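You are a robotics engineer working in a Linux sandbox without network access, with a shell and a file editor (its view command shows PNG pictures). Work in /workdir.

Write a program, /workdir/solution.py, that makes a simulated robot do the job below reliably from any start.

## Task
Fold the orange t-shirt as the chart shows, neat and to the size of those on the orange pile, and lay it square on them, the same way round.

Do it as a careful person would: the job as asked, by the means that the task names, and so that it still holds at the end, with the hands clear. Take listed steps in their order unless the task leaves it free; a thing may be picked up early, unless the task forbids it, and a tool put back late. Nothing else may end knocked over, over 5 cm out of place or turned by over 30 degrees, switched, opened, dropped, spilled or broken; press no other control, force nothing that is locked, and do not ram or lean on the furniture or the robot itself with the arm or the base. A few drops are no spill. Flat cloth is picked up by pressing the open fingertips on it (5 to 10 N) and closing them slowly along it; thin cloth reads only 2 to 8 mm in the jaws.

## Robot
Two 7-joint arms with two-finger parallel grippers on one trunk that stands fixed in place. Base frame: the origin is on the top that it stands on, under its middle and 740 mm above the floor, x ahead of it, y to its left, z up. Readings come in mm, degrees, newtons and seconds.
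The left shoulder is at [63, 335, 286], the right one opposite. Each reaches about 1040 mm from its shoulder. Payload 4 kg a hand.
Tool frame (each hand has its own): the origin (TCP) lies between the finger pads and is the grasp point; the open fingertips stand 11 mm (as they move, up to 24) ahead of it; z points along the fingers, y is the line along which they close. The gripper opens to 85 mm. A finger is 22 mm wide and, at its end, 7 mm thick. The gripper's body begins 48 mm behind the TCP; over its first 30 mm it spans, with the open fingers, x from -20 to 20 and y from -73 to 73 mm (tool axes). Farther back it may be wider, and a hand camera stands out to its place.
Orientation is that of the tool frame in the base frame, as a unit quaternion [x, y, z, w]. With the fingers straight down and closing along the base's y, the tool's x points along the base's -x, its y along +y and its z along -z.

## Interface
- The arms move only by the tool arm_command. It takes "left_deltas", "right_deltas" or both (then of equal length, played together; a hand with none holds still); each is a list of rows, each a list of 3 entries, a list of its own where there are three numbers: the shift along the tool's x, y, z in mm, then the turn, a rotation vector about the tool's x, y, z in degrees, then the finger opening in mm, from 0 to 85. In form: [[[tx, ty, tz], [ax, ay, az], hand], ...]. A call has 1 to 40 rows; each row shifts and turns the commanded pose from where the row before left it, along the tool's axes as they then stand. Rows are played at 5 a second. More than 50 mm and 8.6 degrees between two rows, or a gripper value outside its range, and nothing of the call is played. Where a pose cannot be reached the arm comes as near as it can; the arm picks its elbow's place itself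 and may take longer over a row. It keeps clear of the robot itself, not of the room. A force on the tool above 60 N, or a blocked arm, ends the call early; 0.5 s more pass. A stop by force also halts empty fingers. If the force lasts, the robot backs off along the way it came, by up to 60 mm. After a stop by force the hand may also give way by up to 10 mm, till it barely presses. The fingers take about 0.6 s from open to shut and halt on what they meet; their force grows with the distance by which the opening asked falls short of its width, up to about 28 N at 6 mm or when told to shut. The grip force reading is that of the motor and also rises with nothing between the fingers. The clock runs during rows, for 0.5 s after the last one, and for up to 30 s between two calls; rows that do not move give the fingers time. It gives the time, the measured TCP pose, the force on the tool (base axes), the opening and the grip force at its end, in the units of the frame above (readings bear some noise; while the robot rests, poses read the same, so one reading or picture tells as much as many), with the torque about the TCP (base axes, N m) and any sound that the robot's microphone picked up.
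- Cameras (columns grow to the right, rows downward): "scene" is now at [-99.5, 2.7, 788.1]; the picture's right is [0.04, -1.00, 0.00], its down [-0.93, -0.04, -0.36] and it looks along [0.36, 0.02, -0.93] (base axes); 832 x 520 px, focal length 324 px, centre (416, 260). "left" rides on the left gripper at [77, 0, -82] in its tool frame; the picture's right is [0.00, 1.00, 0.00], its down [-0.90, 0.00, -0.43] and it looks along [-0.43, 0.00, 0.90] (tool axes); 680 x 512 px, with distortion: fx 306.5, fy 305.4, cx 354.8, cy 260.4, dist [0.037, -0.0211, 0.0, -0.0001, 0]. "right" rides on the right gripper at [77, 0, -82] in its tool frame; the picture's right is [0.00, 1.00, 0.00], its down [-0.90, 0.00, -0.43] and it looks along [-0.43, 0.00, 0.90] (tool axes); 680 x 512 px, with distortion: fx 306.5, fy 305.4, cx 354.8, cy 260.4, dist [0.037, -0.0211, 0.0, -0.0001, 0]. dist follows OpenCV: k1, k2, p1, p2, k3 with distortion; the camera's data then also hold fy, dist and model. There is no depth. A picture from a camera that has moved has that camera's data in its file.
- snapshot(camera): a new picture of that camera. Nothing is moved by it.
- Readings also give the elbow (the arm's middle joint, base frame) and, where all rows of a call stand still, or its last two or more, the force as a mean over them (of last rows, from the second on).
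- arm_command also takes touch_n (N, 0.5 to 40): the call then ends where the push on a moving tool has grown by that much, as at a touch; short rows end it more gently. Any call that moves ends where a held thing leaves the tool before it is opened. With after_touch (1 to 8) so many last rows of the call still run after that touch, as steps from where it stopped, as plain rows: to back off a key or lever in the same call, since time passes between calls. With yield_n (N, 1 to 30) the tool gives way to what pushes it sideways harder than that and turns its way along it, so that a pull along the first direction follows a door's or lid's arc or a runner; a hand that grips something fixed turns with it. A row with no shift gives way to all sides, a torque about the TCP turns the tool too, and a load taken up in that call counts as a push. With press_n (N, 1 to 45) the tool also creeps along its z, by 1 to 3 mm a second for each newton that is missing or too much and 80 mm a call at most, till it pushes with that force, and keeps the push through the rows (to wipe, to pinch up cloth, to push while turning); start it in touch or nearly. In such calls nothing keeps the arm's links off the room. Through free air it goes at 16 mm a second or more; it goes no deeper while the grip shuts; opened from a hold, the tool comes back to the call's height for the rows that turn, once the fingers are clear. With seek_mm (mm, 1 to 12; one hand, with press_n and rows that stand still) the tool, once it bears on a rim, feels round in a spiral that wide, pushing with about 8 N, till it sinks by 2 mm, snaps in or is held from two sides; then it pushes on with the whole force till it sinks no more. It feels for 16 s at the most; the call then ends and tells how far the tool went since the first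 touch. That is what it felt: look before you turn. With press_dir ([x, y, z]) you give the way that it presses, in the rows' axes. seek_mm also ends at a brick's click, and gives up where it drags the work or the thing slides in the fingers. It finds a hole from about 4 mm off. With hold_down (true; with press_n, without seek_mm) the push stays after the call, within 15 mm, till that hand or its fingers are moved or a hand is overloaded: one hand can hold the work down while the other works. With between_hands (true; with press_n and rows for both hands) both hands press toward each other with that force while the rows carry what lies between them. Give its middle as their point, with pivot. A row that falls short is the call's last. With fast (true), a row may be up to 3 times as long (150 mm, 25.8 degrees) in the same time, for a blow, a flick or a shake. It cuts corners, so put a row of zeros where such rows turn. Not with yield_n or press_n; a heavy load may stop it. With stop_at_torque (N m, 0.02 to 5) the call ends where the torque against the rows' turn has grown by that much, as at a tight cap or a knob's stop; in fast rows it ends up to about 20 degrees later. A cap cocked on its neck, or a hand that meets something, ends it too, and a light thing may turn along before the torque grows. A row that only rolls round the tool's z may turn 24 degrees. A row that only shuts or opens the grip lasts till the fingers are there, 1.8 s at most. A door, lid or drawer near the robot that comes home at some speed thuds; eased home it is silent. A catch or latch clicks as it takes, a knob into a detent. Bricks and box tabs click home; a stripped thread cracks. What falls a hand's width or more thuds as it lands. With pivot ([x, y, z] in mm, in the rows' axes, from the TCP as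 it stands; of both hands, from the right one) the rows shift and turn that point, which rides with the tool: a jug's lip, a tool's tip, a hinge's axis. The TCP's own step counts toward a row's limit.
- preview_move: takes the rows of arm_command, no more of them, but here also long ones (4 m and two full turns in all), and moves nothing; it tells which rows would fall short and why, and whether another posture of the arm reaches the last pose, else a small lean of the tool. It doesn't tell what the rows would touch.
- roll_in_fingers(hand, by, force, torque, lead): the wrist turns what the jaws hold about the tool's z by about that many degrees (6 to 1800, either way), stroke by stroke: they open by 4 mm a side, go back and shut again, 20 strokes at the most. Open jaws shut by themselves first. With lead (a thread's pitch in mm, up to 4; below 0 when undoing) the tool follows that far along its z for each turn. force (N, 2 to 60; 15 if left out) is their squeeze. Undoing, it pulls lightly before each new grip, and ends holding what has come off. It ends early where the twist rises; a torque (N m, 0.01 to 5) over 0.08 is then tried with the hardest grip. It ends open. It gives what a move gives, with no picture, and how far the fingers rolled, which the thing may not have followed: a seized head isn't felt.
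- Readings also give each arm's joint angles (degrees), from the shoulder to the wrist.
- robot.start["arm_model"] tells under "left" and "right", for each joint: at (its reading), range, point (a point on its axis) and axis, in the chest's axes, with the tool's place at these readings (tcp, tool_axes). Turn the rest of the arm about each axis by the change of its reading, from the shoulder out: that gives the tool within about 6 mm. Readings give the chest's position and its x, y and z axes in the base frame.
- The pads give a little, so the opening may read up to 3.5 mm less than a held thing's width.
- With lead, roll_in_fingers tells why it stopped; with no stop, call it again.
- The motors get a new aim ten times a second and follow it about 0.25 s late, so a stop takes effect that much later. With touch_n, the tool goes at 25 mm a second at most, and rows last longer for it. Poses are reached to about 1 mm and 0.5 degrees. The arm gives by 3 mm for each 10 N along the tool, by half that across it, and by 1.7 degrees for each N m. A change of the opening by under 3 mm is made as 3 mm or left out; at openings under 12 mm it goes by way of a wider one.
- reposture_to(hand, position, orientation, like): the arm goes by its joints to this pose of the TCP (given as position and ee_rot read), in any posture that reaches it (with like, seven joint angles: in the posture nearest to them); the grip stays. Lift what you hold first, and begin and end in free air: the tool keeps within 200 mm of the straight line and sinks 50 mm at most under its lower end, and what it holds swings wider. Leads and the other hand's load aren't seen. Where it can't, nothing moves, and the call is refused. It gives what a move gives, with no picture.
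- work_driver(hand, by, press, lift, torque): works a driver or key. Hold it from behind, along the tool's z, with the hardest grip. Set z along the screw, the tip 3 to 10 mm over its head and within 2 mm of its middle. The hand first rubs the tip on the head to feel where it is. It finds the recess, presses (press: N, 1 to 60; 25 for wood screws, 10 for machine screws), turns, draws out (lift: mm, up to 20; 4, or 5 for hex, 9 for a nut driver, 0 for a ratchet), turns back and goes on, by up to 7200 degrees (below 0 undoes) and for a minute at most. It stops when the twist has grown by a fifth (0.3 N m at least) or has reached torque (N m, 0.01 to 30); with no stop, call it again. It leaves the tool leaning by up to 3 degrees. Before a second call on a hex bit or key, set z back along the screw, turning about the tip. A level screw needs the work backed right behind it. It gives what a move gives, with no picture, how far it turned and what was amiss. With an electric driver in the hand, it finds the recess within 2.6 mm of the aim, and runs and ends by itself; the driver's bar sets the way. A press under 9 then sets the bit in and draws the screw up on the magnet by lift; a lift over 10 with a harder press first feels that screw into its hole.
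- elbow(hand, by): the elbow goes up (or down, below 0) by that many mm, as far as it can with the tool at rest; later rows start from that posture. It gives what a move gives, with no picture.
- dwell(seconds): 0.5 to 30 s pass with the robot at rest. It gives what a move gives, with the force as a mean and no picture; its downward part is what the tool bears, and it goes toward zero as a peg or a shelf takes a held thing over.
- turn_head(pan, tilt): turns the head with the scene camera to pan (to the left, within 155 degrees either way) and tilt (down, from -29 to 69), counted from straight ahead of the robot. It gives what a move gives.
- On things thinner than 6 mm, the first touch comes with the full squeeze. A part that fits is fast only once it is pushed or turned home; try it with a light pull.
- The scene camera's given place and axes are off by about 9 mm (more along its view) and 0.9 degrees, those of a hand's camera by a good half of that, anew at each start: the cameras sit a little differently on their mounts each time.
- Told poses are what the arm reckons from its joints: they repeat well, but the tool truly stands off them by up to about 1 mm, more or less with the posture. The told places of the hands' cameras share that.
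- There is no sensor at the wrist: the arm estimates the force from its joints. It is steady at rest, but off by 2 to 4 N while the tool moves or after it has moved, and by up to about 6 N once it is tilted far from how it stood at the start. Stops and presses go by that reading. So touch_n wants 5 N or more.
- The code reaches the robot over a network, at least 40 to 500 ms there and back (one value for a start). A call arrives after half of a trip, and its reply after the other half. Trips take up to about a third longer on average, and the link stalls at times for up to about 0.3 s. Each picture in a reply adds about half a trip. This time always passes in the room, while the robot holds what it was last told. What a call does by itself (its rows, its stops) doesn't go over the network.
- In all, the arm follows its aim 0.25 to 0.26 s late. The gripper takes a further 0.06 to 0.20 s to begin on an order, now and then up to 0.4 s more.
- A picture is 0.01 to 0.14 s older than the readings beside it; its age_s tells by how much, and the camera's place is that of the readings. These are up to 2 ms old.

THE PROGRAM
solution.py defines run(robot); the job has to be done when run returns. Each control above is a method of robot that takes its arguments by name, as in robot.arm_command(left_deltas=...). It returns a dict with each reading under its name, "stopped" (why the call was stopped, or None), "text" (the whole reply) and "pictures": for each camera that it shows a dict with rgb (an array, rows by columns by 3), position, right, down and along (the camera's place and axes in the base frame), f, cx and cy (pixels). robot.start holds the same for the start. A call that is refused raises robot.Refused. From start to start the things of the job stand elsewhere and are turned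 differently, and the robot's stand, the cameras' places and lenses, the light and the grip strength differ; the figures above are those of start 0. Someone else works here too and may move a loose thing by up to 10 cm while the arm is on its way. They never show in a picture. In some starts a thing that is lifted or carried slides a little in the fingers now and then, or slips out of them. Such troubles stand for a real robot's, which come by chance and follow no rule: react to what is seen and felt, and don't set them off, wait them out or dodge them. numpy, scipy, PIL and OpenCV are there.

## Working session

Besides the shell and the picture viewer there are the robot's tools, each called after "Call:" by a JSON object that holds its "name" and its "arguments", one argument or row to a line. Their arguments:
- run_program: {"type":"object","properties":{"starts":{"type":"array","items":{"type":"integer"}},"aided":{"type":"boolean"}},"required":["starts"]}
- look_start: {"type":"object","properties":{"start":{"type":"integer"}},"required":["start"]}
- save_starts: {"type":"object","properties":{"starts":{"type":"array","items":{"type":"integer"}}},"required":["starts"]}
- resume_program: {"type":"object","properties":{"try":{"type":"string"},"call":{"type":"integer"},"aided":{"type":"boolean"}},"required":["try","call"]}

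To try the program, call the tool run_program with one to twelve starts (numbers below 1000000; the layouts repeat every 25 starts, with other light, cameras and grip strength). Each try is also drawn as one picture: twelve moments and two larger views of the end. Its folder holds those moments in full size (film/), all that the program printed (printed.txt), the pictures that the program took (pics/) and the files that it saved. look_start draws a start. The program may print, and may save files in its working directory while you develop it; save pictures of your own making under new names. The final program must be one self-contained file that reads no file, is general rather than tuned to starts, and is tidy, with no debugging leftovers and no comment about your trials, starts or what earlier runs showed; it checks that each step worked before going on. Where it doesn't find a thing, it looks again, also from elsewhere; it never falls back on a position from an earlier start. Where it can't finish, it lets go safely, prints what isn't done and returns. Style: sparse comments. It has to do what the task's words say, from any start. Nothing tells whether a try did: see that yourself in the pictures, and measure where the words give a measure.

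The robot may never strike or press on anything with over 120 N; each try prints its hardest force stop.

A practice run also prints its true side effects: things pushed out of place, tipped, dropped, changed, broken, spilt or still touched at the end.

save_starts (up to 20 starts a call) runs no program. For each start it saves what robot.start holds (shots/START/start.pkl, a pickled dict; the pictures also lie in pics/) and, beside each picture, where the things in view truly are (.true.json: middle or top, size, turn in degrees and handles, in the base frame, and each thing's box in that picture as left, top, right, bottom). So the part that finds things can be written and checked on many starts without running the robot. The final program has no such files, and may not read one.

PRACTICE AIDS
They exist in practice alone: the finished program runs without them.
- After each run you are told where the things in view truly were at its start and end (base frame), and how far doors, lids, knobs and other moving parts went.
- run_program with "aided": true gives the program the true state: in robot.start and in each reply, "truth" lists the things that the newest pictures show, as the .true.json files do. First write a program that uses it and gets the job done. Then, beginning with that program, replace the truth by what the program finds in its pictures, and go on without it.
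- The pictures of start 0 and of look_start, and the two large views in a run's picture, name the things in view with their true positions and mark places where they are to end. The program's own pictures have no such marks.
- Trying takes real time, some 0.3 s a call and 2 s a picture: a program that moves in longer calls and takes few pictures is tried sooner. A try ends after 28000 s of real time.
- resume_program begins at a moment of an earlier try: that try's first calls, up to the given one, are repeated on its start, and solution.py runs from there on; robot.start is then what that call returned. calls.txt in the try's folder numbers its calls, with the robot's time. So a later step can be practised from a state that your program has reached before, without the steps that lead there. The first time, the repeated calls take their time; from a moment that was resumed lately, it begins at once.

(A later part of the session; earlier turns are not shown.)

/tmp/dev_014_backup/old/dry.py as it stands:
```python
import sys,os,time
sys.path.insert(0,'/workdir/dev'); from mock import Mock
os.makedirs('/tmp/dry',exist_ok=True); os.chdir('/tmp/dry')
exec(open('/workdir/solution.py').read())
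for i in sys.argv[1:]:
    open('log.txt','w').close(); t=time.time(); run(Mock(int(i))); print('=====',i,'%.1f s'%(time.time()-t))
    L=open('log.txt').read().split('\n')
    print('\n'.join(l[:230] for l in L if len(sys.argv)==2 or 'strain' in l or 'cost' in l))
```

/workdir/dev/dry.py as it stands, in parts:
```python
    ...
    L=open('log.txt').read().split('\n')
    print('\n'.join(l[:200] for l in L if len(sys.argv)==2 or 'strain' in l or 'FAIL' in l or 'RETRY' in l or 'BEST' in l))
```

```bash
cat /tmp/dry/log.txt | grep -v strain | cut -c1-170 | grep -v '^t=' | head -30; cat /tmp/b.txt | cut -c1-170
```

```text
VAR {'hem': -16, 'k': (33, 32), 'gather': 42, 'ts': 16.0, 'tv': 84, 'hs': (8.0, 30), 'hin': 20, 'hz': 30, 'taut': 1.04, 'lay': ((218, 190), (123, 125), (38, 60), (-4, 24)
STEP survey() at 0.0
   hem views left 3
   hem views right 3
   misfit 0.1
survey hand left [0.2, -0.0, 0.5, 0.0, -0.0, 0.0] [0.2, -0.1, 0.5, -0.0, -0.0, 0.0] scene [0.4, -0.2, -2.8, 0.0, 0.0, -0.0] top 41.0 pile [152,526] 13.0 [231,207] [-43,0]
   hem err [[-1,3],[1,-3]]
   pile err [0,0] -0.0
plan 40 prior 2587 rough 2688 ['79855', '67'] 34 s [169,101,44]  BEST
sides 455 78559 25194 1 [195,189,276] [205,209,276] BEST
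plan 40 prior 2587 rough 2688 ['79855', '67'] 36 s [169,101,44]  BEST
sides 541 78559 25280 1 [195,189,276] [228,180,268] BEST
plan 40 prior 2587 rough 2688 ['79855', '67'] 35 s [169,101,44]  BEST
sides 548 78559 25287 1 [195,189,276] [172,233,284] BEST
plan 40 prior 2669 rough 2762 ['71303', '21'] 39 s [109,101,44]  BEST
sides 583 68584 22777 -1 [195,199,276] [175,209,276] BEST
plan 40 prior 2616 rough 2667 ['21385', '32'] 37 s [163,90,54]  BEST
sides 593 32824 7796 -1 [274,-158,108] [292,-136,100] BEST
plan 40 prior 2616 rough 2667 ['21385', '32'] 39 s [163,90,54]  BEST
sides 610 32824 7813 -1 [274,-158,108] [324,-128,108] BEST
plan 40 prior 2669 rough 2762 ['71303', '21'] 41 s [109,101,44]  BEST
sides 613 68584 22807 -1 [195,199,276] [198,200,268] BEST
plan 40 prior 2669 rough 2762 ['71303', '21'] 38 s [109,101,44]  BEST
sides 681 68584 22875 -1 [195,199,276] [102,233,284] BEST
plan 40 prior 2587 rough 2696 ['68466', '67'] 39 s [169,101,44]  BEST
sides 794 75971 22116 1 [212,180,272] [262,156,260] BEST
plan 40 prior 2616 rough 2667 ['21385', '32'] 33 s [163,90,54]  BEST
sides 826 32824 8029 -1 [274,-158,108] [345,-126,116] BEST
STEP spread() at 40.4
plan 40 prior 2616 rough 2669 ['21386', '32'] 31 s [163,90,54]  BEST
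===== 13 108.6 s sim 228
VAR {'hem': -16, 'k': (33, 32), 'gather': 42, 'ts': 16.0, 'tv': 84, 'hs': (8.0, 30), 'hin': 20, 'hz': 30, 'taut': 1.04, 'lay': ((218, 190), (123, 125), (38, 60), (-4, 24)
STEP survey() at 0.0
t=3.4 r=0  | l [418,231,392,106,0,0] e0/0 F[0,0,0] w85.0 | r [418,-534,321,80,0,0] e0/0 F[0,0,0] w85.0
t=6.6 r=0  | l [380,478,330,205,0,0] e0/0 F[0,0,0] w85.0 | r [380,-479,330,155,0,0] e0/0 F[0,0,0] w85.0
t=10.4 r=0  | l [380,478,330,205,0,0] e0/0 F[0,0,0] w85.0 | r [179,-584,320,34,0,0] e0/0 F[0,0,0] w85.0
t=15.8 r=0  | l [380,478,330,205,0,0] e0/0 F[0,0,0] w85.0 | r [252,-532,320,214,0,0] e0/0 F[0,0,0] w85.0
t=18.0 r=0  | l [380,478,330,205,0,0] e0/0 F[0,0,0] w85.0 | r [266,-368,380,276,0,0] e0/0 F[0,0,0] w85.0
t=20.2 r=0  | l [380,478,330,205,0,0] e0/0 F[0,0,0] w85.0 | r [280,-204,320,338,0,0] e0/0 F[0,0,0] w85.0
t=21.6 r=0  | l [380,478,330,205,0,0] e0/0 F[0,0,0] w85.0 | r [258,-65,320,363,0,0] e0/0 F[0,0,0] w85.0
t=27.0 r=0  | l [380,478,330,205,0,0] e0/0 F[0,0,0] w85.0 | r [348,-60,320,183,0,0] e0/0 F[0,0,0] w85.0
   hem views right 3
t=29.2 r=1  | l [373,129,385,194,1,-1] e0/0 F[0,0,0] w85.0 | r [364,-270,385,169,0,0] e0/0 F[0,0,0] w85.0
t=31.4 r=1  | l [367,-218,320,184,2,-3] e0/0 F[0,0,0] w85.0 | r [380,-478,330,155,0,0] e0/0 F[0,0,0] w85.0
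t=32.8 r=1  | l [347,-54,320,190,0,0] e0/0 F[0,0,0] w85.0 | r [380,-478,330,155,0,0] e0/0 F[0,0,0] w85.0
t=38.2 r=1  | l [259,-71,320,10,0,0] e0/0 F[0,0,0] w85.0 | r [380,-478,330,155,0,0] e0/0 F[0,0,0] w85.0
   hem views left 3
   misfit 0.11
survey hand right [0.2, 0.0, 0.3, 0.0, -0.0, -0.1] [0.1, 0.0, 0.1, 0.0, 0.0, -0.0] scene [0.1, 0.2, 0.1, -0.0, 0.0, -0.1] top 41.5 pile [215,-557] -161.0 [231,206] [-43,0
   hem err [[0,-5],[-1,4]]
   pile err [0,0] 0.0
sides 260 462 398 -1 [205,209,276] [125,219,276] BEST
STEP spread() at 38.199999999999996
t=41.4 r=30  | l [322,215,383,111,0,0] e0/0 F[0,0,0] w85.0 | r [380,-478,330,155,0,0] e0/0 F[0,0,0] w85.0
t=44.4 r=30  | l [380,478,330,205,0,0] e0/0 F[0,0,0] w85.0 | r [380,-478,330,155,0,0] e0/0 F[0,0,0] w85.0
take 473 {'left': '[289,-7,4,7,0,0]', 'right': '[324,-278,4,187,0,0]'}
t=47.8 r=32  | l [331,217,261,98,0,0] e0/0 F[0,0,0] w40.0 | r [350,-371,244,172,0,0] e0/0 F[0,0,0] w40.0
t=51.0 r=32  | l [289,-7,54,7,0,0] e0/0 F[0,0,0] w40.0 | r [324,-278,54,187,0,0] e0/0 F[0,0,0] w40.0
t=52.0 r=32  | l [289,-7,5,7,0,0] e0/0 F[0,0,0] w40.0 | r [324,-278,5,187,0,0] e0/0 F[0,0,0] w40.0
t=54.6 r=32  | l [289,-7,3,7,0,0] e0/0 F[0,0,0] w5.5 | r [324,-278,3,187,0,0] e0/0 F[0,0,0] w5.5
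t=59.8 r=34  | l [186,-186,490,76,-5,-15] e0/0 F[0,0,0] w5.5 | r [509,-270,490,255,15,5] e0/0 F[0,0,0] w5.5
t=65.0 r=34  | l [40,174,14,98,-11,16] e0/0 F[0,0,0] w5.5 | r [374,209,14,276,0,0] e0/0 F[0,0,0] w5.5
t=66.0 r=34  | l [40,174,14,98,-11,16] e0/0 F[0,0,0] w36.0 | r [374,209,14,276,0,0] e0/0 F[0,0,0] w36.0
t=68.6 r=34  | l [194,312,259,146,-6,9] e0/0 F[0,0,0] w36.0 | r [377,-103,259,221,0,0] e0/0 F[0,0,0] w36.0
t=71.0 r=34  | l [380,478,330,205,0,0] e0/0 F[0,0,0] w36.0 | r [380,-479,330,155,0,0] e0/0 F[0,0,0] w36.0
## flat t=0 [[293, 21, 2], [332, -305, 2], [77, -217, 1], [55, -136, 1]] [108, -192, 35] top 104.0 c [[293, 21, 2], [36, -115, 28], [89, -238, 12], [386, -192, 3]]
spread [480,521] 178 [240,0]
STEP fold_side(-1,) at 71.0
side -1 [204,208] -84 [[20,-176],[364,-261]]
take 153 {'left': '[37,181,8,96,-2,20]', 'right': '[-10,-191,8,266,-1,-20]'}
t=72.8 r=35  | l [243,360,286,162,-1,8] e0/0 F[0,0,0] w36.0 | r [226,-363,286,199,-2,-10] e0/0 F[0,0,0] w36.0
t=74.4 r=35  | l [132,261,196,126,-2,15] e0/0 F[0,0,0] w36.0 | r [106,-257,195,236,-5,-21] e0/0 F[0,0,0] w36.0
t=76.0 r=35  | l [37,181,58,96,-2,20] e0/0 F[0,0,0] w36.0 | r [-10,-191,58,266,-1,-20] e0/0 F[0,0,0] w36.0
t=77.0 r=35  | l [37,181,9,96,-2,20] e0/0 F[0,0,0] w36.0 | r [-10,-191,9,266,-2,-20] e0/0 F[0,0,0] w36.0
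t=79.6 r=35  | l [37,181,7,96,-2,20] e0/0 F[0,0,0] w5.5 | r [-10,-191,7,266,-2,-20] e0/0 F[0,0,0] w5.5
t=81.8 r=35  | l [88,186,44,96,-11,15] e0/0 F[0,0,0] w5.5 | r [122,-176,116,266,-8,-11] e0/0 F[0,0,0] w5.5
t=84.0 r=35  | l [143,192,20,96,-20,3] e0/0 F[0,0,0] w5.5 | r [265,-161,20,266,-15,-2] e0/0 F[0,0,0] w5.5
t=85.0 r=35  | l [155,193,13,96,-20,3] e0/0 F[0,0,0] w31.0 | r [278,-160,10,266,-15,-2] e0/0 F[0,0,0] w31.0
t=86.4 r=35  | l [197,198,13,96,-20,3] e0/0 F[0,0,0] w31.0 | r [319,-155,10,266,-15,-2] e0/0 F[0,0,0] w31.0
t=90.4 r=35  | l [380,478,330,205,0,0] e0/0 F[0,0,0] w31.0 | r [380,-478,330,155,0,0] e0/0 F[0,0,0] w31.0
## drag t=0 [[293, 21, 2], [332, -305, 2], [77, -217, 1], [55, -136, 1]] [108, -192, 35] top 104.0 c [[293, 21, 2], [36, -115, 28], [89, -238, 12], [386, -192, 3]]
crease [104,104,104,105]
STEP slide([-1],) at 90.39999999999999
take 121 {'left': '[129,161,13,96,-1,12]', 'right': '[167,-193,15,276,2,-20]'}
t=92.8 r=35  | l [240,302,255,144,-1,7] e0/0 F[0,0,0] w20.0 | r [261,-320,255,222,1,-11] e0/0 F[0,0,0] w20.0
t=95.0 r=35  | l [129,161,63,96,-1,12] e0/0 F[0,0,0] w20.0 | r [167,-193,65,276,2,-20] e0/0 F[0,0,0] w20.0
t=96.0 r=35  | l [129,161,14,96,-1,12] e0/0 F[0,0,0] w20.0 | r [167,-193,16,276,2,-20] e0/0 F[0,0,0] w20.0
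t=99.0 r=35  | l [50,171,14,103,-7,17] e0/0 F[0,0,0] w20.0 | r [88,-183,16,276,-3,-18] e0/0 F[0,0,0] w20.0
t=101.4 r=35  | l [196,307,254,148,-4,9] e0/0 F[0,0,0] w20.0 | r [216,-313,254,223,-2,-10] e0/0 F[0,0,0] w20.0
t=103.8 r=35  | l [380,478,330,205,0,0] e0/0 F[0,0,0] w20.0 | r [380,-478,330,155,0,0] e0/0 F[0,0,0] w20.0
## half t=0 [[293, 21, 2], [332, -305, 2], [77, -217, 1], [55, -136, 1]] [108, -192, 35] top 104.0 c [[293, 21, 2], [36, -115, 28], [89, -238, 12], [386, -192, 3]]
slid [[0,-2],[480,0]]
STEP fold_side(1,) at 103.80000000000001
side 1 [124,218] -84 [[20,176],[345,250]]
take 88 {'left': '[294,216,4,96,0,0]', 'right': '[402,-100,4,276,0,0]'}
t=107.8 r=36  | l [294,216,54,96,0,0] e0/0 F[0,0,0] w36.0 | r [402,-100,54,276,0,0] e0/0 F[0,0,0] w36.0
t=108.8 r=36  | l [294,216,5,96,0,0] e0/0 F[0,0,0] w36.0 | r [402,-100,5,276,0,0] e0/0 F[0,0,0] w36.0
t=111.4 r=36  | l [294,216,3,96,0,0] e0/0 F[0,0,0] w5.5 | r [402,-100,3,276,0,0] e0/0 F[0,0,0] w5.5
t=114.8 r=36  | l [189,205,20,96,5,18] e0/0 F[0,0,0] w5.5 | r [148,-126,25,276,14,-8] e0/0 F[0,0,0] w5.5
t=115.8 r=36  | l [177,204,15,96,5,19] e0/0 F[0,0,0] w31.0 | r [136,-128,16,275,13,-8] e0/0 F[0,0,0] w31.0
t=117.2 r=36  | l [135,199,15,96,4,20] e0/0 F[0,0,0] w31.0 | r [96,-133,18,260,6,-9] e0/0 F[0,0,0] w31.0
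t=119.6 r=36  | l [250,330,264,147,2,11] e0/0 F[0,0,0] w31.0 | r [229,-295,264,211,3,-5] e0/0 F[0,0,0] w31.0
t=121.8 r=36  | l [380,478,330,205,0,0] e0/0 F[0,0,0] w31.0 | r [380,-478,330,155,0,0] e0/0 F[0,0,0] w31.0
## strip t=0 [[293, 21, 2], [332, -305, 2], [77, -217, 1], [55, -136, 1]] [108, -192, 35] top 104.0 c [[293, 21, 2], [36, -115, 28], [89, -238, 12], [386, -192, 3]]
crease [104,104,105,105]
STEP g() at 121.80000000000003
plan 142 prior 88 rough 117 ['58', '13'] 33 s [284,179,-94] 120.0  BEST
take 13 {'left': '[207,188,13,96,-1,12]', 'right': '[244,-156,11,96,0,0]'}
t=124.0 r=70  | l [282,314,252,143,-1,7] e0/0 F[0,0,0] w20.0 | r [303,-296,252,122,0,0] e0/0 F[0,0,0] w20.0
t=126.0 r=70  | l [207,188,63,96,-1,12] e0/0 F[0,0,0] w20.0 | r [244,-156,61,96,0,0] e0/0 F[0,0,0] w20.0
t=127.0 r=70  | l [207,188,14,96,-1,12] e0/0 F[0,0,0] w20.0 | r [244,-156,12,96,0,0] e0/0 F[0,0,0] w20.0
t=131.2 r=70  | l [360,135,14,86,0,0] e0/0 F[0,0,0] w20.0 | r [337,-210,12,86,0,0] e0/0 F[0,0,0] w20.0
t=135.4 r=70  | l [380,478,330,205,0,0] e0/0 F[0,0,0] w20.0 | r [380,-478,330,155,0,0] e0/0 F[0,0,0] w20.0
## moved t=0 [[293, 21, 2], [332, -305, 2], [77, -217, 1], [55, -136, 1]] [108, -192, 35] top 104.0 c [[293, 21, 2], [36, -115, 28], [89, -238, 12], [386, -192, 3]]
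slid [[0,-1],[480,0]]
strip ['-104', '-104', '-104', '-104', '104', '104', '104', '104'] neck [478,0]
take 135 {'right': '[188,174,8,176,-12,-7]', 'left': '[356,163,9,176,-20,-7]'}
t=137.8 r=70  | l [366,295,246,188,-12,-4] e0/0 F[0,0,0] w38.0 | r [268,-99,246,167,-8,-4] e0/0 F[0,0,0] w38.0
t=140.0 r=70  | l [356,163,59,176,-20,-7] e0/0 F[0,0,0] w38.0 | r [188,174,58,176,-12,-7] e0/0 F[0,0,0] w38.0
t=141.0 r=70  | l [356,163,10,176,-20,-7] e0/0 F[0,0,0] w38.0 | r [188,174,9,176,-12,-7] e0/0 F[0,0,0] w38.0
t=143.6 r=70  | r [186,155,7,176,-12,-7] e0/0 F[0,0,0] w5.5 | l [354,144,8,176,-20,-7] e0/0 F[0,0,0] w5.5
t=144.6 r=70  | l [355,159,30,176,-17,-4] e0/0 F[0,0,0] w5.5 | r [187,170,30,176,-11,-4] e0/0 F[0,0,0] w5.5
t=148.8 r=70  | l [342,-41,158,176,-7,9] e0/0 F[0,0,0] w5.5 | r [174,-30,158,176,-3,7] e0/0 F[0,0,0] w5.5
## lift t=0 [[293, 21, 2], [332, -305, 2], [77, -217, 1], [55, -136, 1]] [108, -192, 35] top 104.0 c [[293, 21, 2], [36, -115, 28], [89, -238, 12], [386, -192, 3]]
shoulders 120.0 [0,0] 0
t=151.0 r=70  | l [337,-127,30,176,-6,15] e0/0 F[0,0,0] w5.5 | r [169,-116,30,176,-3,1] e0/0 F[0,0,0] w5.5
t=152.0 r=70  | l [336,-140,21,176,-6,15] e0/0 F[0,0,0] w31.0 | r [168,-129,25,176,-4,-1] e0/0 F[0,0,0] w31.0
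t=153.4 r=70  | l [334,-181,21,176,-9,12] e0/0 F[0,0,0] w31.0 | r [166,-170,28,176,-6,-7] e0/0 F[0,0,0] w31.0
t=155.8 r=70  | l [353,97,248,188,-5,7] e0/0 F[0,0,0] w31.0 | r [256,-300,248,167,-3,-4] e0/0 F[0,0,0] w31.0
t=158.2 r=70  | l [380,479,330,205,0,0] e0/0 F[0,0,0] w31.0 | r [380,-479,330,155,0,0] e0/0 F[0,0,0] w31.0
STEP bring_round() at 158.2
t=160.0 r=70  | l [380,479,330,205,0,0] e0/0 F[0,0,0] w31.0 | r [333,-231,379,197,0,0] e0/0 F[0,0,0] w85.0
t=161.6 r=70  | l [380,479,330,205,0,0] e0/0 F[0,0,0] w31.0 | r [295,-26,320,232,0,0] e0/0 F[0,0,0] w85.0
## pack t=0 [[293, 21, 2], [332, -305, 2], [77, -217, 1], [55, -136, 1]] [108, -192, 35] top 104.0 c [[293, 21, 2], [36, -115, 28], [89, -238, 12], [386, -192, 3]]
folded [269,-59] -94 [234,204]
plan 71 prior 35 rough 94 ['384', '4'] 33 s [266,-62,6] 1  BEST
take 4 {'right': '[192,-44,20,266,0,0]', 'left': '[347,-54,20,86,0,0]'}
t=163.8 r=104  | l [363,201,267,143,0,0] e0/0 F[0,0,0] w20.0 | r [241,-35,225,250,0,0] e0/0 F[0,0,0] w20.0
t=166.0 r=104  | l [347,-54,70,86,0,0] e0/0 F[0,0,0] w20.0 | r [192,-44,70,266,0,0] e0/0 F[0,0,0] w20.0
t=167.0 r=104  | l [347,-54,21,86,0,0] e0/0 F[0,0,0] w20.0 | r [192,-44,21,266,0,0] e0/0 F[0,0,0] w20.0
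t=171.4 r=104  | l [248,15,21,186,0,0] e0/0 F[0,0,0] w20.0 | r [265,-140,21,366,0,0] e0/0 F[0,0,0] w20.0
t=175.0 r=104  | l [312,240,270,195,0,0] e0/0 F[0,0,0] w20.0 | r [321,-305,270,264,0,0] e0/0 F[0,0,0] w20.0
t=178.4 r=104  | l [380,479,330,205,0,0] e0/0 F[0,0,0] w20.0 | r [380,-478,330,155,0,0] e0/0 F[0,0,0] w20.0
STEP stack() at 178.39999999999998
t=182.2 r=104  | l [380,478,330,205,0,0] e0/0 F[0,0,0] w20.0 | r [178,-582,320,34,0,0] e0/0 F[0,0,0] w85.0
t=187.6 r=104  | l [380,478,330,205,0,0] e0/0 F[0,0,0] w20.0 | r [252,-532,320,214,0,0] e0/0 F[0,0,0] w85.0
pile [215,-557] -161.0 [231,206]
t=189.4 r=104  | l [380,478,330,205,0,0] e0/0 F[0,0,0] w20.0 | r [273,-279,380,223,0,0] e0/0 F[0,0,0] w85.0
t=191.2 r=104  | l [380,478,330,205,0,0] e0/0 F[0,0,0] w20.0 | r [293,-26,320,232,0,0] e0/0 F[0,0,0] w85.0
## pack t=0 [[293, 21, 2], [332, -305, 2], [77, -217, 1], [55, -136, 1]] [108, -192, 35] top 104.0 c [[293, 21, 2], [36, -115, 28], [89, -238, 12], [386, -192, 3]]
pack [267,-60] 6 [234,204] [105,105] [[62,-84],[62,84]] 51
t=193.0 r=104  | l [380,478,330,205,0,0] e0/0 F[0,0,0] w20.0 | r [340,-272,380,190,0,0] e0/0 F[0,0,0] w85.0
t=194.6 r=104  | l [380,478,330,205,0,0] e0/0 F[0,0,0] w20.0 | r [380,-479,330,155,0,0] e0/0 F[0,0,0] w85.0
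take 374 {'right': '[362,-129,12,96,-16,2]', 'left': '[346,23,13,96,-15,-14]'}
t=198.2 r=105  | l [346,23,63,96,-15,-14] e0/0 F[0,0,0] w51.38218769970955 | r [362,-129,62,96,-16,2] e0/0 F[0,0,0] w51.38218769970955
t=199.2 r=105  | l [346,23,14,96,-15,-14] e0/0 F[0,0,0] w51.38218769970955 | r [362,-129,13,96,-16,2] e0/0 F[0,0,0] w51.38218769970955
t=201.8 r=105  | r [337,-132,8,96,-16,2] e0/0 F[0,0,0] w5.5 | l [320,20,10,96,-15,-14] e0/0 F[0,0,0] w5.5
t=203.2 r=107  | l [278,15,100,96,-12,-12] e0/0 F[0,0,0] w5.5 | r [295,-137,100,96,-14,2] e0/0 F[0,0,0] w5.5
left behind [0. 0.] [5.5, 5.5]
## up t=0 [[293, 21, 2], [332, -305, 2], [77, -217, 1], [55, -136, 1]] [108, -192, 35] top 104.0 c [[293, 21, 2], [36, -115, 28], [89, -238, 12], [386, -192, 3]]
t=206.6 r=108  | l [237,-133,286,100,-3,-7] e0/0 F[0,0,0] w5.5 | r [266,-290,286,100,-4,3] e0/0 F[0,0,0] w5.5
t=209.8 r=108  | l [342,-432,286,109,11,-28] e0/0 F[0,0,0] w5.5 | r [395,-583,286,109,3,4] e0/0 F[0,0,0] w5.5
## hang t=0 [[293, 21, 2], [332, -305, 2], [77, -217, 1], [55, -136, 1]] [108, -192, 35] top 104.0 c [[293, 21, 2], [36, -115, 28], [89, -238, 12], [386, -192, 3]]
t=213.6 r=108  | l [131,-505,67,109,-8,-25] e0/0 F[0,0,0] w5.5 | r [180,-657,65,109,29,5] e0/0 F[0,0,0] w5.5
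## laid t=0 [[293, 21, 2], [332, -305, 2], [77, -217, 1], [55, -136, 1]] [108, -192, 35] top 104.0 c [[293, 21, 2], [36, -115, 28], [89, -238, 12], [386, -192, 3]]
t=214.6 r=108  | l [120,-509,70,109,-10,-26] e0/0 F[0,0,0] w31.0 | r [168,-661,61,109,29,5] e0/0 F[0,0,0] w31.0
   back out left
t=216.0 r=108  | l [129,-487,114,109,-10,-26] e0/0 F[0,0,0] w31.0 | r [128,-675,61,109,29,5] e0/0 F[0,0,0] w31.0
STEP inspect() at 216.00000000000003
t=219.0 r=108  | l [247,-34,272,154,-6,-14] e0/0 F[0,0,0] w31.0 | r [246,-583,264,131,15,2] e0/0 F[0,0,0] w31.0
t=222.0 r=108  | l [380,478,330,205,0,0] e0/0 F[0,0,0] w31.0 | r [380,-478,330,155,0,0] e0/0 F[0,0,0] w31.0
t=223.6 r=108  | l [380,478,330,205,0,0] e0/0 F[0,0,0] w31.0 | r [240,-594,320,124,0,0] e0/0 F[0,0,0] w85.0
## end t=0 [[293, 21, 2], [332, -305, 2], [77, -217, 1], [55, -136, 1]] [108, -192, 35] top 104.0 c [[293, 21, 2], [36, -115, 28], [89, -238, 12], [386, -192, 3]]
end ('[-2,8]', 0.0, '[215,193]', '[1,6]')
t=226.2 r=109  | l [380,478,330,205,0,0] e0/0 F[0,0,0] w31.0 | r [357,-508,130,199,0,0] e0/0 F[0,0,0] w85.0
t=228.0 r=109  | l [380,478,330,205,0,0] e0/0 F[0,0,0] w31.0 | r [380,-478,330,155,0,0] e0/0 F[0,0,0] w85.0
```

```bash
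cd /workdir; kill -- -$(cat /tmp/bash_jobs.1000/ba6f4128f00d/pid); sed -i "s/len(sys.argv)==2 or/os.environ.get('FULL') or/" dev/dry.py; python3 - <<'E'
import pickle,os
print([i for i in range(25) if os.path.exists(f'/workdir/shots/{i}/start.pkl')])
E
```

```text
[0, 1, 2, 3, 4, 5, 6, 7, 8, 9, 10, 11, 12, 13, 14, 15, 16, 17, 18, 19, 20, 21, 22, 23, 24]
```

Call:
{"name": "run_program", "arguments": {
  "starts": [0,13,23,19,1,7,10,12,15,17,18,21],
  "aided": true
}}

```text
start 0: the program ran to its end; ended at 492 s after 177 calls; force stops 0; side effects: none; picture: runs/025_start0/film.png
truly, at the start (base frame, mm): orange t-shirt middle [66.0, -145.0, 23.0], its own corners (two of the hem, then the upper outer ends) [[191.0, 34.0, 2.0], [239.0, -290.0, 2.0], [-18.0, -210.0, 1.0], [-43.0, -130.0, 1.0]], the middle of its top edge [12.0, -184.0, 34.0], 38% lying open; folded orange t-shirt middle [114.0, -535.0, 31.0], turned 108.0 degrees; folded orange t-shirt middle [116.0, -544.0, 10.0], turned 105.0 degrees
truly, at the end (base frame, mm): orange t-shirt middle [122.0, -533.0, 53.0], its own corners (two of the hem, then the upper outer ends) [[18.0, -602.0, 56.0], [-6.0, -536.0, 54.0], [103.0, -545.0, 46.0], [97.0, -525.0, 51.0]], the middle of its top edge [18.0, -569.0, 50.0], 27% lying open; folded orange t-shirt middle [114.0, -535.0, 31.0], turned 108.0 degrees; folded orange t-shirt middle [116.0, -544.0, 10.0], turned 105.0 degrees

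start 13: the program ran to its end; ended at 479 s after 160 calls; force stops 0; side effects: none; picture: runs/025_start13/film.png
truly, at the start (base frame, mm): orange t-shirt middle [163.0, -154.0, 23.0], its own corners (two of the hem, then the upper outer ends) [[293.0, 21.0, 2.0], [332.0, -305.0, 2.0], [77.0, -217.0, 1.0], [55.0, -136.0, 1.0]], the middle of its top edge [108.0, -192.0, 35.0], 38% lying open; folded orange t-shirt middle [215.0, -557.0, 31.0], turned 109.0 degrees; folded orange t-shirt middle [217.0, -565.0, 10.0], turned 106.0 degrees
truly, at the end (base frame, mm): orange t-shirt middle [225.0, -555.0, 53.0], its own corners (two of the hem, then the upper outer ends) [[133.0, -623.0, 58.0], [105.0, -562.0, 57.0], [227.0, -622.0, 51.0], [187.0, -600.0, 52.0]], the middle of its top edge [116.0, -584.0, 49.0], 27% lying open; folded orange t-shirt middle [215.0, -557.0, 31.0], turned 109.0 degrees; folded orange t-shirt middle [217.0, -565.0, 10.0], turned 106.0 degrees

start 23: the program ran to its end; ended at 573 s after 215 calls; force stops 0; side effects: none; picture: runs/025_start23/film.png
truly, at the start (base frame, mm): orange t-shirt middle [146.0, -101.0, 23.0], its own corners (two of the hem, then the upper outer ends) [[204.0, 109.0, 2.0], [357.0, -181.0, 2.0], [88.0, -191.0, 1.0], [38.0, -123.0, 1.0]], the middle of its top edge [107.0, -156.0, 35.0], 38% lying open; folded orange t-shirt middle [484.0, -312.0, 31.0], turned 141.0 degrees; folded orange t-shirt middle [489.0, -317.0, 10.0], turned 138.0 degrees
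truly, at the end (base frame, mm): orange t-shirt middle [489.0, -294.0, 57.0], its own corners (two of the hem, then the upper outer ends) [[426.0, -400.0, 66.0], [435.0, -379.0, 66.0], [425.0, -230.0, 62.0], [488.0, -255.0, 48.0]], the middle of its top edge [433.0, -341.0, 79.0], 25% lying open; folded orange t-shirt middle [484.0, -312.0, 31.0], turned 141.0 degrees; folded orange t-shirt middle [489.0, -317.0, 10.0], turned 138.0 degrees

start 19: the program ran to its end; ended at 472 s after 178 calls; force stops 0; side effects: none; picture: runs/025_start19/film.png
truly, at the start (base frame, mm): orange t-shirt middle [70.0, -161.0, 23.0], its own corners (two of the hem, then the upper outer ends) [[234.0, -16.0, 2.0], [203.0, -343.0, 2.0], [-28.0, -204.0, 1.0], [-33.0, -120.0, 1.0]], the middle of its top edge [7.0, -186.0, 35.0], 38% lying open; folded orange t-shirt middle [149.0, -562.0, 31.0], turned 81.0 degrees; folded orange t-shirt middle [151.0, -558.0, 10.0], turned 78.0 degrees
truly, at the end (base frame, mm): orange t-shirt middle [167.0, -557.0, 53.0], its own corners (two of the hem, then the upper outer ends) [[38.0, -596.0, 52.0], [65.0, -489.0, 59.0], [167.0, -605.0, 50.0], [172.0, -556.0, 50.0]], the middle of its top edge [55.0, -538.0, 48.0], 28% lying open; folded orange t-shirt middle [149.0, -562.0, 31.0], turned 81.0 degrees; folded orange t-shirt middle [151.0, -558.0, 10.0], turned 78.0 degrees

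start 1: the program ran to its end; ended at 440 s after 157 calls; force stops 0; side effects: none; picture: runs/025_start1/film.png
truly, at the start (base frame, mm): orange t-shirt middle [284.0, -190.0, 23.0], its own corners (two of the hem, then the upper outer ends) [[253.0, 26.0, 2.0], [509.0, -178.0, 2.0], [267.0, -296.0, 1.0], [194.0, -254.0, 1.0]], the middle of its top edge [271.0, -256.0, 34.0], 38% lying open; folded orange t-shirt middle [573.0, -408.0, 31.0], turned 156.0 degrees; folded orange t-shirt middle [579.0, -411.0, 10.0], turned 153.0 degrees; folding chart middle [47.0, -558.0, 133.0], turned 138.0 degrees
truly, at the end (base frame, mm): orange t-shirt middle [574.0, -403.0, 53.0], its own corners (two of the hem, then the upper outer ends) [[567.0, -515.0, 50.0], [489.0, -493.0, 54.0], [597.0, -434.0, 50.0], [540.0, -397.0, 50.0]], the middle of its top edge [529.0, -514.0, 50.0], 28% lying open; folded orange t-shirt middle [573.0, -408.0, 31.0], turned 156.0 degrees; folded orange t-shirt middle [579.0, -411.0, 10.0], turned 153.0 degrees; folding chart middle [47.0, -558.0, 133.0], turned 138.0 degrees

start 7: the program ran to its end; ended at 516 s after 174 calls; force stops 0; side effects: none; picture: runs/025_start7/film.png
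truly, at the start (base frame, mm): orange t-shirt middle [116.0, -187.0, 23.0], its own corners (two of the hem, then the upper outer ends) [[260.0, -23.0, 2.0], [272.0, -350.0, 2.0], [25.0, -243.0, 1.0], [9.0, -161.0, 1.0]], the middle of its top edge [58.0, -221.0, 35.0], 38% lying open; folded orange t-shirt middle [210.0, -549.0, 31.0], turned 69.0 degrees; folded orange t-shirt middle [211.0, -555.0, 10.0], turned 67.0 degrees
truly, at the end (base frame, mm): orange t-shirt middle [214.0, -552.0, 53.0], its own corners (two of the hem, then the upper outer ends) [[91.0, -556.0, 53.0], [119.0, -472.0, 55.0], [200.0, -577.0, 53.0], [167.0, -564.0, 50.0]], the middle of its top edge [110.0, -504.0, 49.0], 27% lying open; folded orange t-shirt middle [210.0, -549.0, 31.0], turned 69.0 degrees; folded orange t-shirt middle [211.0, -555.0, 10.0], turned 67.0 degrees

start 10: the program ran to its end; ended at 458 s after 169 calls; force stops 0; side effects: none; picture: runs/025_start10/film.png
truly, at the start (base frame, mm): orange t-shirt middle [155.0, -205.0, 23.0], its own corners (two of the hem, then the upper outer ends) [[340.0, -89.0, 2.0], [257.0, -406.0, 2.0], [52.0, -232.0, 1.0], [60.0, -148.0, 1.0]], the middle of its top edge [89.0, -220.0, 35.0], 38% lying open; folded orange t-shirt middle [165.0, -574.0, 31.0], turned 67.0 degrees; folded orange t-shirt middle [166.0, -582.0, 10.0], turned 64.0 degrees
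truly, at the end (base frame, mm): orange t-shirt middle [172.0, -581.0, 53.0], its own corners (two of the hem, then the upper outer ends) [[57.0, -562.0, 51.0], [87.0, -495.0, 54.0], [135.0, -621.0, 51.0], [126.0, -582.0, 51.0]], the middle of its top edge [71.0, -519.0, 50.0], 28% lying open; folded orange t-shirt middle [165.0, -574.0, 31.0], turned 67.0 degrees; folded orange t-shirt middle [166.0, -582.0, 10.0], turned 64.0 degrees

start 12: the program ran to its end; ended at 457 s after 168 calls; force stops 0; side effects: none; picture: runs/025_start12/film.png
truly, at the start (base frame, mm): orange t-shirt middle [133.0, -163.0, 23.0], its own corners (two of the hem, then the upper outer ends) [[332.0, -71.0, 2.0], [209.0, -375.0, 2.0], [27.0, -176.0, 1.0], [47.0, -95.0, 1.0]], the middle of its top edge [66.0, -169.0, 35.0], 37% lying open; folded orange t-shirt middle [187.0, -602.0, 31.0], turned 74.0 degrees; folded orange t-shirt middle [189.0, -604.0, 10.0], turned 72.0 degrees
truly, at the end (base frame, mm): orange t-shirt middle [196.0, -607.0, 54.0], its own corners (two of the hem, then the upper outer ends) [[85.0, -621.0, 63.0], [94.0, -541.0, 53.0], [158.0, -585.0, 46.0], [163.0, -635.0, 51.0]], the middle of its top edge [87.0, -580.0, 61.0], 26% lying open; folded orange t-shirt middle [187.0, -602.0, 31.0], turned 74.0 degrees; folded orange t-shirt middle [189.0, -604.0, 10.0], turned 72.0 degrees

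start 15: the program ran to its end; ended at 475 s after 168 calls; force stops 0; side effects: none; picture: runs/025_start15/film.png
truly, at the start (base frame, mm): orange t-shirt middle [148.0, -167.0, 23.0], its own corners (two of the hem, then the upper outer ends) [[335.0, -54.0, 2.0], [247.0, -370.0, 2.0], [44.0, -192.0, 1.0], [54.0, -109.0, 1.0]], the middle of its top edge [82.0, -181.0, 35.0], 38% lying open; folded orange t-shirt middle [187.0, -582.0, 31.0], turned 113.0 degrees; folded orange t-shirt middle [189.0, -587.0, 10.0], turned 110.0 degrees
truly, at the end (base frame, mm): orange t-shirt middle [201.0, -576.0, 53.0], its own corners (two of the hem, then the upper outer ends) [[107.0, -672.0, 56.0], [91.0, -582.0, 60.0], [213.0, -621.0, 49.0], [186.0, -589.0, 50.0]], the middle of its top edge [99.0, -615.0, 59.0], 28% lying open; folded orange t-shirt middle [186.0, -582.0, 31.0], turned 113.0 degrees; folded orange t-shirt middle [189.0, -587.0, 10.0], turned 110.0 degrees

start 17: the program ran to its end; ended at 432 s after 149 calls; force stops 0; side effects: none; picture: runs/025_start17/film.png
truly, at the start (base frame, mm): orange t-shirt middle [309.0, -244.0, 23.0], its own corners (two of the hem, then the upper outer ends) [[245.0, -35.0, 2.0], [530.0, -197.0, 2.0], [309.0, -351.0, 1.0], [230.0, -321.0, 1.0]], the middle of its top edge [307.0, -311.0, 35.0], 38% lying open; folding chart middle [197.0, -613.0, 133.0], turned 133.0 degrees; folded orange t-shirt middle [623.0, -531.0, 31.0], turned 141.0 degrees; folded orange t-shirt middle [628.0, -536.0, 10.0], turned 138.0 degrees
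truly, at the end (base frame, mm): orange t-shirt middle [622.0, -525.0, 53.0], its own corners (two of the hem, then the upper outer ends) [[602.0, -645.0, 55.0], [517.0, -595.0, 56.0], [610.0, -557.0, 53.0], [595.0, -504.0, 53.0]], the middle of its top edge [570.0, -618.0, 47.0], 28% lying open; folding chart middle [197.0, -613.0, 133.0], turned 133.0 degrees; folded orange t-shirt middle [623.0, -531.0, 31.0], turned 141.0 degrees; folded orange t-shirt middle [628.0, -536.0, 10.0], turned 138.0 degrees

start 18: the program ran to its end; ended at 497 s after 165 calls; force stops 0; side effects: none; picture: runs/025_start18/film.png
truly, at the start (base frame, mm): orange t-shirt middle [121.0, -178.0, 23.0], its own corners (two of the hem, then the upper outer ends) [[313.0, -73.0, 2.0], [211.0, -385.0, 2.0], [16.0, -199.0, 1.0], [30.0, -116.0, 1.0]], the middle of its top edge [54.0, -189.0, 35.0], 37% lying open; folded orange t-shirt middle [223.0, -596.0, 31.0], turned 70.0 degrees; folded orange t-shirt middle [224.0, -602.0, 10.0], turned 67.0 degrees
truly, at the end (base frame, mm): orange t-shirt middle [234.0, -605.0, 53.0], its own corners (two of the hem, then the upper outer ends) [[108.0, -596.0, 52.0], [142.0, -516.0, 58.0], [205.0, -650.0, 51.0], [217.0, -605.0, 50.0]], the middle of its top edge [127.0, -553.0, 50.0], 28% lying open; folded orange t-shirt middle [223.0, -596.0, 31.0], turned 70.0 degrees; folded orange t-shirt middle [224.0, -602.0, 10.0], turned 67.0 degrees

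start 21: the program ran to its end; ended at 445 s after 168 calls; force stops 0; side effects: none; picture: runs/025_start21/film.png
truly, at the start (base frame, mm): orange t-shirt middle [181.0, -169.0, 23.0], its own corners (two of the hem, then the upper outer ends) [[345.0, -24.0, 2.0], [314.0, -351.0, 2.0], [83.0, -212.0, 1.0], [78.0, -128.0, 1.0]], the middle of its top edge [118.0, -194.0, 35.0], 38% lying open; folded orange t-shirt middle [241.0, -556.0, 31.0], turned 100.0 degrees; folded orange t-shirt middle [241.0, -566.0, 10.0], turned 97.0 degrees
truly, at the end (base frame, mm): orange t-shirt middle [247.0, -552.0, 53.0], its own corners (two of the hem, then the upper outer ends) [[144.0, -606.0, 57.0], [128.0, -541.0, 54.0], [236.0, -614.0, 51.0], [215.0, -579.0, 52.0]], the middle of its top edge [134.0, -568.0, 49.0], 27% lying open; folded orange t-shirt middle [241.0, -556.0, 31.0], turned 100.0 degrees; folded orange t-shirt middle [241.0, -566.0, 10.0], turned 97.0 degrees
```

```bash
cd /workdir; for s in 0 13 23 19 1 7 10 12 15 17 18 21; do echo "== $s"; grep -E 'RETRY|FAILED|BEST|^end|^pack|^folded|^crease|^strip|left behind|^slid|^spread|back out|^shoulders' runs/025_start$s/log.txt | cut -c1-130 | tr '\n' ';' ; grep '## end' runs/025_start$s/log.txt | grep -o 'top [0-9.]*'; done; cat dev/grid.py; python3 dev/grid.py 025 0,13,23,19,1,7,10,12,15,17,18,21 pack0,end 0.8 3 "(0,340,0,340)"
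```

```text
== 0
sides 262 671 464 -1 [252,166,260] [198,183,256] BEST;spread [480,416] 154 [222,12];crease [93,99,98,95];slid [[-4,16],[476,14]];crease [106,112,111,109];plan 142 prior 97 rough 127 ['97', '20'] 36 s [203,148,-84] 120.0  BEST;slid [[-7,1],[472,-20]];strip ['-98', '-100', '-100', '-107', '95', '101', '102', '102'] neck [484,-4];shoulders 120.0 [-9,12] -1;folded [231,-72] -87 [239,207];plan 71 prior 46 rough 155 ['620', '41'] 49 s [209,145,13] 1  BEST;pack [214,146] 12 [245,209] [102,108] [[60,-84],[66,84]] 50;left behind [0. 0.] [7.6, 7.2];   back out left;end ('[-1,1]', 2.6, '[235,214]', '[-3,-10]');top 73.0
== 13
sides 240 463 378 -1 [205,209,276] [125,219,276] BEST;spread [487,405] 163 [221,15];crease [112,115,112,112];slid [[-2,5],[478,-2]];crease [108,109,106,102];plan 142 prior 88 rough 117 ['53', '13'] 34 s [296,185,-95] 120.0  BEST;slid [[-1,-5],[479,-1]];strip ['-97', '-99', '-97', '-95', '96', '100', '98', '97'] neck [482,11];shoulders 120.0 [5,-6] -2;folded [263,-53] -94 [248,200];plan 71 prior 35 rough 94 ['375', '4'] 92 s [261,-56,6] 1  BEST;pack [262,-55] 4 [251,200] [103,113] [[61,-84],[70,84]] 51;left behind [0. 0.] [9.2, 7.6];   back out left;end ('[-1,2]', 3.2, '[233,209]', '[0,-13]');top 80.0
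== 23
sides 1154 855 1411 -1 [69,248,312] [60,178,300] BEST;spread [480,318] 127 [231,32];crease [107,107,101,99];slid [[-8,11],[472,-1]];RETRY fold_side the cloth slipped from the fingers;crease [114,130,124,100];plan 142 prior 139 rough 252 ['117', '28'] 89 s [114,186,-58] 75.0  BEST;slid [[-7,-8],[473,-6]];strip ['-91', '-93', '-94', '-104', '72', '97', '103', '90'] neck [484,-11];RETRY fold_hem a layer of the hem stayed on the table;plan 142 prior 93 rough 210 ['131', '7'] 28 s [99,196,-56] 75.0  BEST;slid [[-3,-8],[477,-3]];strip ['-98', '-97', '-96', '-94', '65', '108', '100', '88'] neck [441,-3];shoulders 75.0 [-76,42] 6;folded [246,17] -50 [208,214];plan 71 prior 34 rough 72 ['50', '5'] 28 s [265,-26,30] 1  BEST;pack [264,-26] 27 [210,210] [68,84] [[26,-84],[42,84]] 50;left behind [0. 0.] [8.3, 4.7];end None;top 94.0
== 19
sides 263 870 524 -1 [252,166,260] [198,183,256] BEST;spread [490,412] 163 [222,6];crease [97,101,100,99];slid [[-3,1],[477,6]];crease [111,110,110,106];plan 142 prior 88 rough 165 ['113', '19'] 30 s [218,192,-85] 120.0  BEST;slid [[0,0],[480,-2]];strip ['-107', '-105', '-99', '-100', '108', '104', '102', '97'] neck [489,-1];shoulders 120.0 [1,-4] -2;folded [232,-43] -87 [249,213];plan 71 prior 47 rough 107 ['409', '36'] 154 s [190,-107,33] 1  BEST;pack [189,-104] 29 [253,214] [106,112] [[64,-84],[70,84]] 50;left behind [0. 0.] [7.2, 7.7];   back out left;end ('[-7,-2]', 1.9, '[236,216]', '[-3,-24]');top 76.0
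== 1
sides 175 113 209 1 [464,-214,140] [474,-301,144] BEST;spread [494,472] 175 [227,9];crease [104,111,110,101];slid [[3,-2],[483,-1]];crease [91,102,109,111];plan 142 prior 68 rough 101 ['45', '1'] 33 s [471,-207,133] 75.0  BEST;slid [[-1,4],[479,-2]];strip ['-99', '-106', '-106', '-104', '102', '106', '106', '106'] neck [489,3];shoulders 75.0 [6,7] 1;folded [272,-7] 133 [256,212];plan 71 prior 29 rough 71 ['287', '3'] 84 s [291,-87,103] 1  BEST;pack [292,-84] 102 [255,212] [112,110] [[70,-84],[68,84]] 50;left behind [0. 0.] [7.3, 7.9];end ('[7,0]', 3.8, '[245,217]', '[11,-10]');top 77.0
== 7
sides 191 680 395 -1 [262,156,260] [222,196,260] BEST;spread [489,453] 172 [226,-3];crease [104,109,107,102];slid [[2,5],[482,3]];crease [112,117,116,113];plan 142 prior 86 rough 120 ['55', '6'] 42 s [279,179,-91] 120.0  BEST;slid [[1,-6],[481,-3]];strip ['-105', '-104', '-104', '-101', '101', '105', '104', '103'] neck [488,-1];shoulders 120.0 [8,-3] -1;folded [268,-64] -91 [248,209];plan 71 prior 36 rough 74 ['415', '4'] 73 s [266,-7,-1] 1  BEST;pack [266,-9] -3 [250,211] [105,111] [[63,-84],[69,84]] 50;left behind [0. 0.] [8.5, 8.1];end ('[3,1]', -1.2, '[245,211]', '[12,-7]');top 82.0
== 10
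sides 215 706 427 -1 [262,156,260] [248,193,256] BEST;spread [480,454] 170 [227,3];crease [90,102,106,106];slid [[2,7],[482,4]];crease [112,112,109,103];plan 142 prior 60 rough 90 ['72', '12'] 40 s [304,207,-106] 75.0  BEST;slid [[3,-4],[483,0]];strip ['-102', '-101', '-103', '-98', '99', '102', '102', '102'] neck [482,8];shoulders 75.0 [1,-7] -3;folded [222,-66] -104 [247,206];plan 71 prior 34 rough 91 ['579', '15'] 125 s [239,-68,-14] 1  BEST;pack [239,-70] -17 [250,208] [104,113] [[62,-84],[70,84]] 52;left behind [0. 0.] [8.1, 7.5];end ('[0,3]', -3.2, '[240,211]', '[6,-8]');top 79.0
== 12
sides 208 853 463 -1 [262,156,260] [222,196,260] BEST;spread [484,436] 169 [226,0];crease [110,111,108,103];slid [[2,4],[482,3]];crease [111,100,83,63];plan 142 prior 61 rough 92 ['71', '19'] 38 s [302,208,-108] 75.0  BEST;slid [[2,-3],[482,-3]];strip ['-101', '-99', '-97', '-99', '98', '100', '98', '96'] neck [488,-1];shoulders 75.0 [1,-6] -2;folded [211,-57] -108 [251,200];plan 71 prior 37 rough 114 ['703', '33'] 65 s [227,-119,-18] 1  BEST;pack [226,-120] -20 [253,201] [108,112] [[66,-84],[70,84]] 50;left behind [0. 0.] [8.4, 7.2];end ('[-3,2]', 3.2, '[239,203]', '[3,-6]');top 79.0
== 15
sides 240 676 443 -1 [205,209,276] [125,219,276] BEST;spread [486,436] 171 [223,0];crease [111,113,105,102];slid [[-2,2],[478,0]];crease [112,111,111,109];plan 142 prior 64 rough 93 ['70', '6'] 39 s [299,216,-105] 75.0  BEST;slid [[0,-4],[480,1]];strip ['-104', '-104', '-101', '-97', '107', '103', '101', '99'] neck [487,2];shoulders 75.0 [2,6] 0;folded [229,-55] -104 [250,210];plan 71 prior 36 rough 99 ['503', '17'] 84 s [245,-77,-4] 1  BEST;pack [249,-78] -6 [253,213] [106,112] [[64,-84],[70,84]] 50;left behind [0. 0.] [7.6, 6.8];   back out left;end ('[-6,1]', 0.9, '[233,217]', '[-5,-9]');top 81.0
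== 17
sides 107 76 130 1 [453,-237,136] [443,-357,136] BEST;spread [488,442] 165 [226,9];crease [114,126,121,96];slid [[2,-1],[482,0]];crease [109,106,102,101];plan 142 prior 90 rough 96 ['85', '15'] 28 s [530,-216,169] 120.0  BEST;slid [[1,4],[481,-1]];strip ['-111', '-106', '-102', '-102', '98', '111', '108', '92'] neck [481,-10];shoulders 120.0 [2,-5] 3;folded [298,-171] 169 [245,213];plan 71 prior 32 rough 120 ['919', '56'] 112 s [295,-173,89] 1  BEST;pack [296,-173] 91 [248,215] [114,102] [[69,-84],[60,84]] 53;left behind [0. 0.] [6.8, 7.9];end ('[3,-2]', 5.2, '[229,215]', '[2,-4]');top 76.0
== 18
sides 245 764 474 -1 [205,209,276] [125,219,276] BEST;spread [482,414] 165 [225,11];crease [106,108,102,97];slid [[-3,5],[477,2]];crease [113,112,111,109];plan 142 prior 64 rough 98 ['74', '6'] 40 s [298,215,-106] 75.0  BEST;slid [[-1,-5],[479,-2]];strip ['-101', '-103', '-100', '-94', '103', '101', '99', '99'] neck [481,5];shoulders 75.0 [0,0] 0;folded [220,-50] -105 [248,209];plan 71 prior 35 rough 100 ['720', '18'] 48 s [237,-72,-15] 1  BEST;pack [240,-74] -17 [252,212] [107,110] [[65,-84],[68,84]] 50;left behind [0. 0.] [8.4, 7.1];end ('[0,2]', -3.3, '[245,210]', '[2,-3]');top 74.0
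== 21
sides 206 617 391 -1 [228,180,268] [168,210,268] BEST;spread [483,448] 168 [224,8];crease [114,110,99,84];slid [[3,7],[483,3]];crease [110,109,107,106];plan 142 prior 63 rough 90 ['82', '3'] 32 s [288,169,-94] 75.0  BEST;slid [[0,-3],[480,-2]];strip ['-101', '-101', '-99', '-97', '101', '101', '100', '98'] neck [480,2];shoulders 75.0 [-3,1] -2;folded [270,-109] -93 [245,205];plan 71 prior 38 rough 97 ['342', '26'] 54 s [248,-112,17] 1  BEST;pack [249,-112] 15 [251,206] [105,111] [[63,-84],[69,84]] 50;left behind [0. 0.] [8.7, 7.6];end ('[1,0]', 3.9, '[238,209]', '[8,-18]');top 78.0
import sys,cv2,numpy as np,os
# grid.py run starts(comma) tags(comma) scale [rows per start group]
run=sys.argv[1]; starts=sys.argv[2].split(','); tags=sys.argv[3].split(','); sc=float(sys.argv[4]); per=int(sys.argv[5]) if len(sys.argv)>5 else 1
crop=eval(sys.argv[6]) if len(sys.argv)>6 else (60,400,100,500)
H,W=crop[1]-crop[0],crop[3]-crop[2]; ims=[]
for s in starts:
    for t in tags:
        f=f'/workdir/runs/{run}_start{s}/o_{t}.png'; a=np.zeros((H,W,3),np.uint8)
        if os.path.exists(f):
            b=cv2.imread(f)
            if b.shape[:2]==(480,560): a=b[crop[0]:crop[1],crop[2]:crop[3]]
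            else: k=min(H/b.shape[0],W/b.shape[1]); b=cv2.resize(b,None,fx=k,fy=k,interpolation=cv2.INTER_AREA)[:H,:W]; a[:b.shape[0],:b.shape[1]]=b
            m=a[...,2].astype(int)-a[...,1]>30
            if m.sum()>500: a=np.clip(a*(185/np.percentile(a[...,2][m],70)),0,255).astype(np.uint8)
        a=cv2.resize(a,None,fx=sc,fy=sc,interpolation=cv2.INTER_AREA if sc<1 else cv2.INTER_CUBIC); cv2.putText(a,f'{s}:{t}',(3,14),0,.5,(0,255,255),1); ims.append(a)
n=len(tags)*per
while len(ims)%n: ims.append(ims[0]*0)
cv2.imwrite('/workdir/pics/t.png',np.vstack([np.hstack(ims[i:i+n]) for i in range(0,len(ims),n)]))
```

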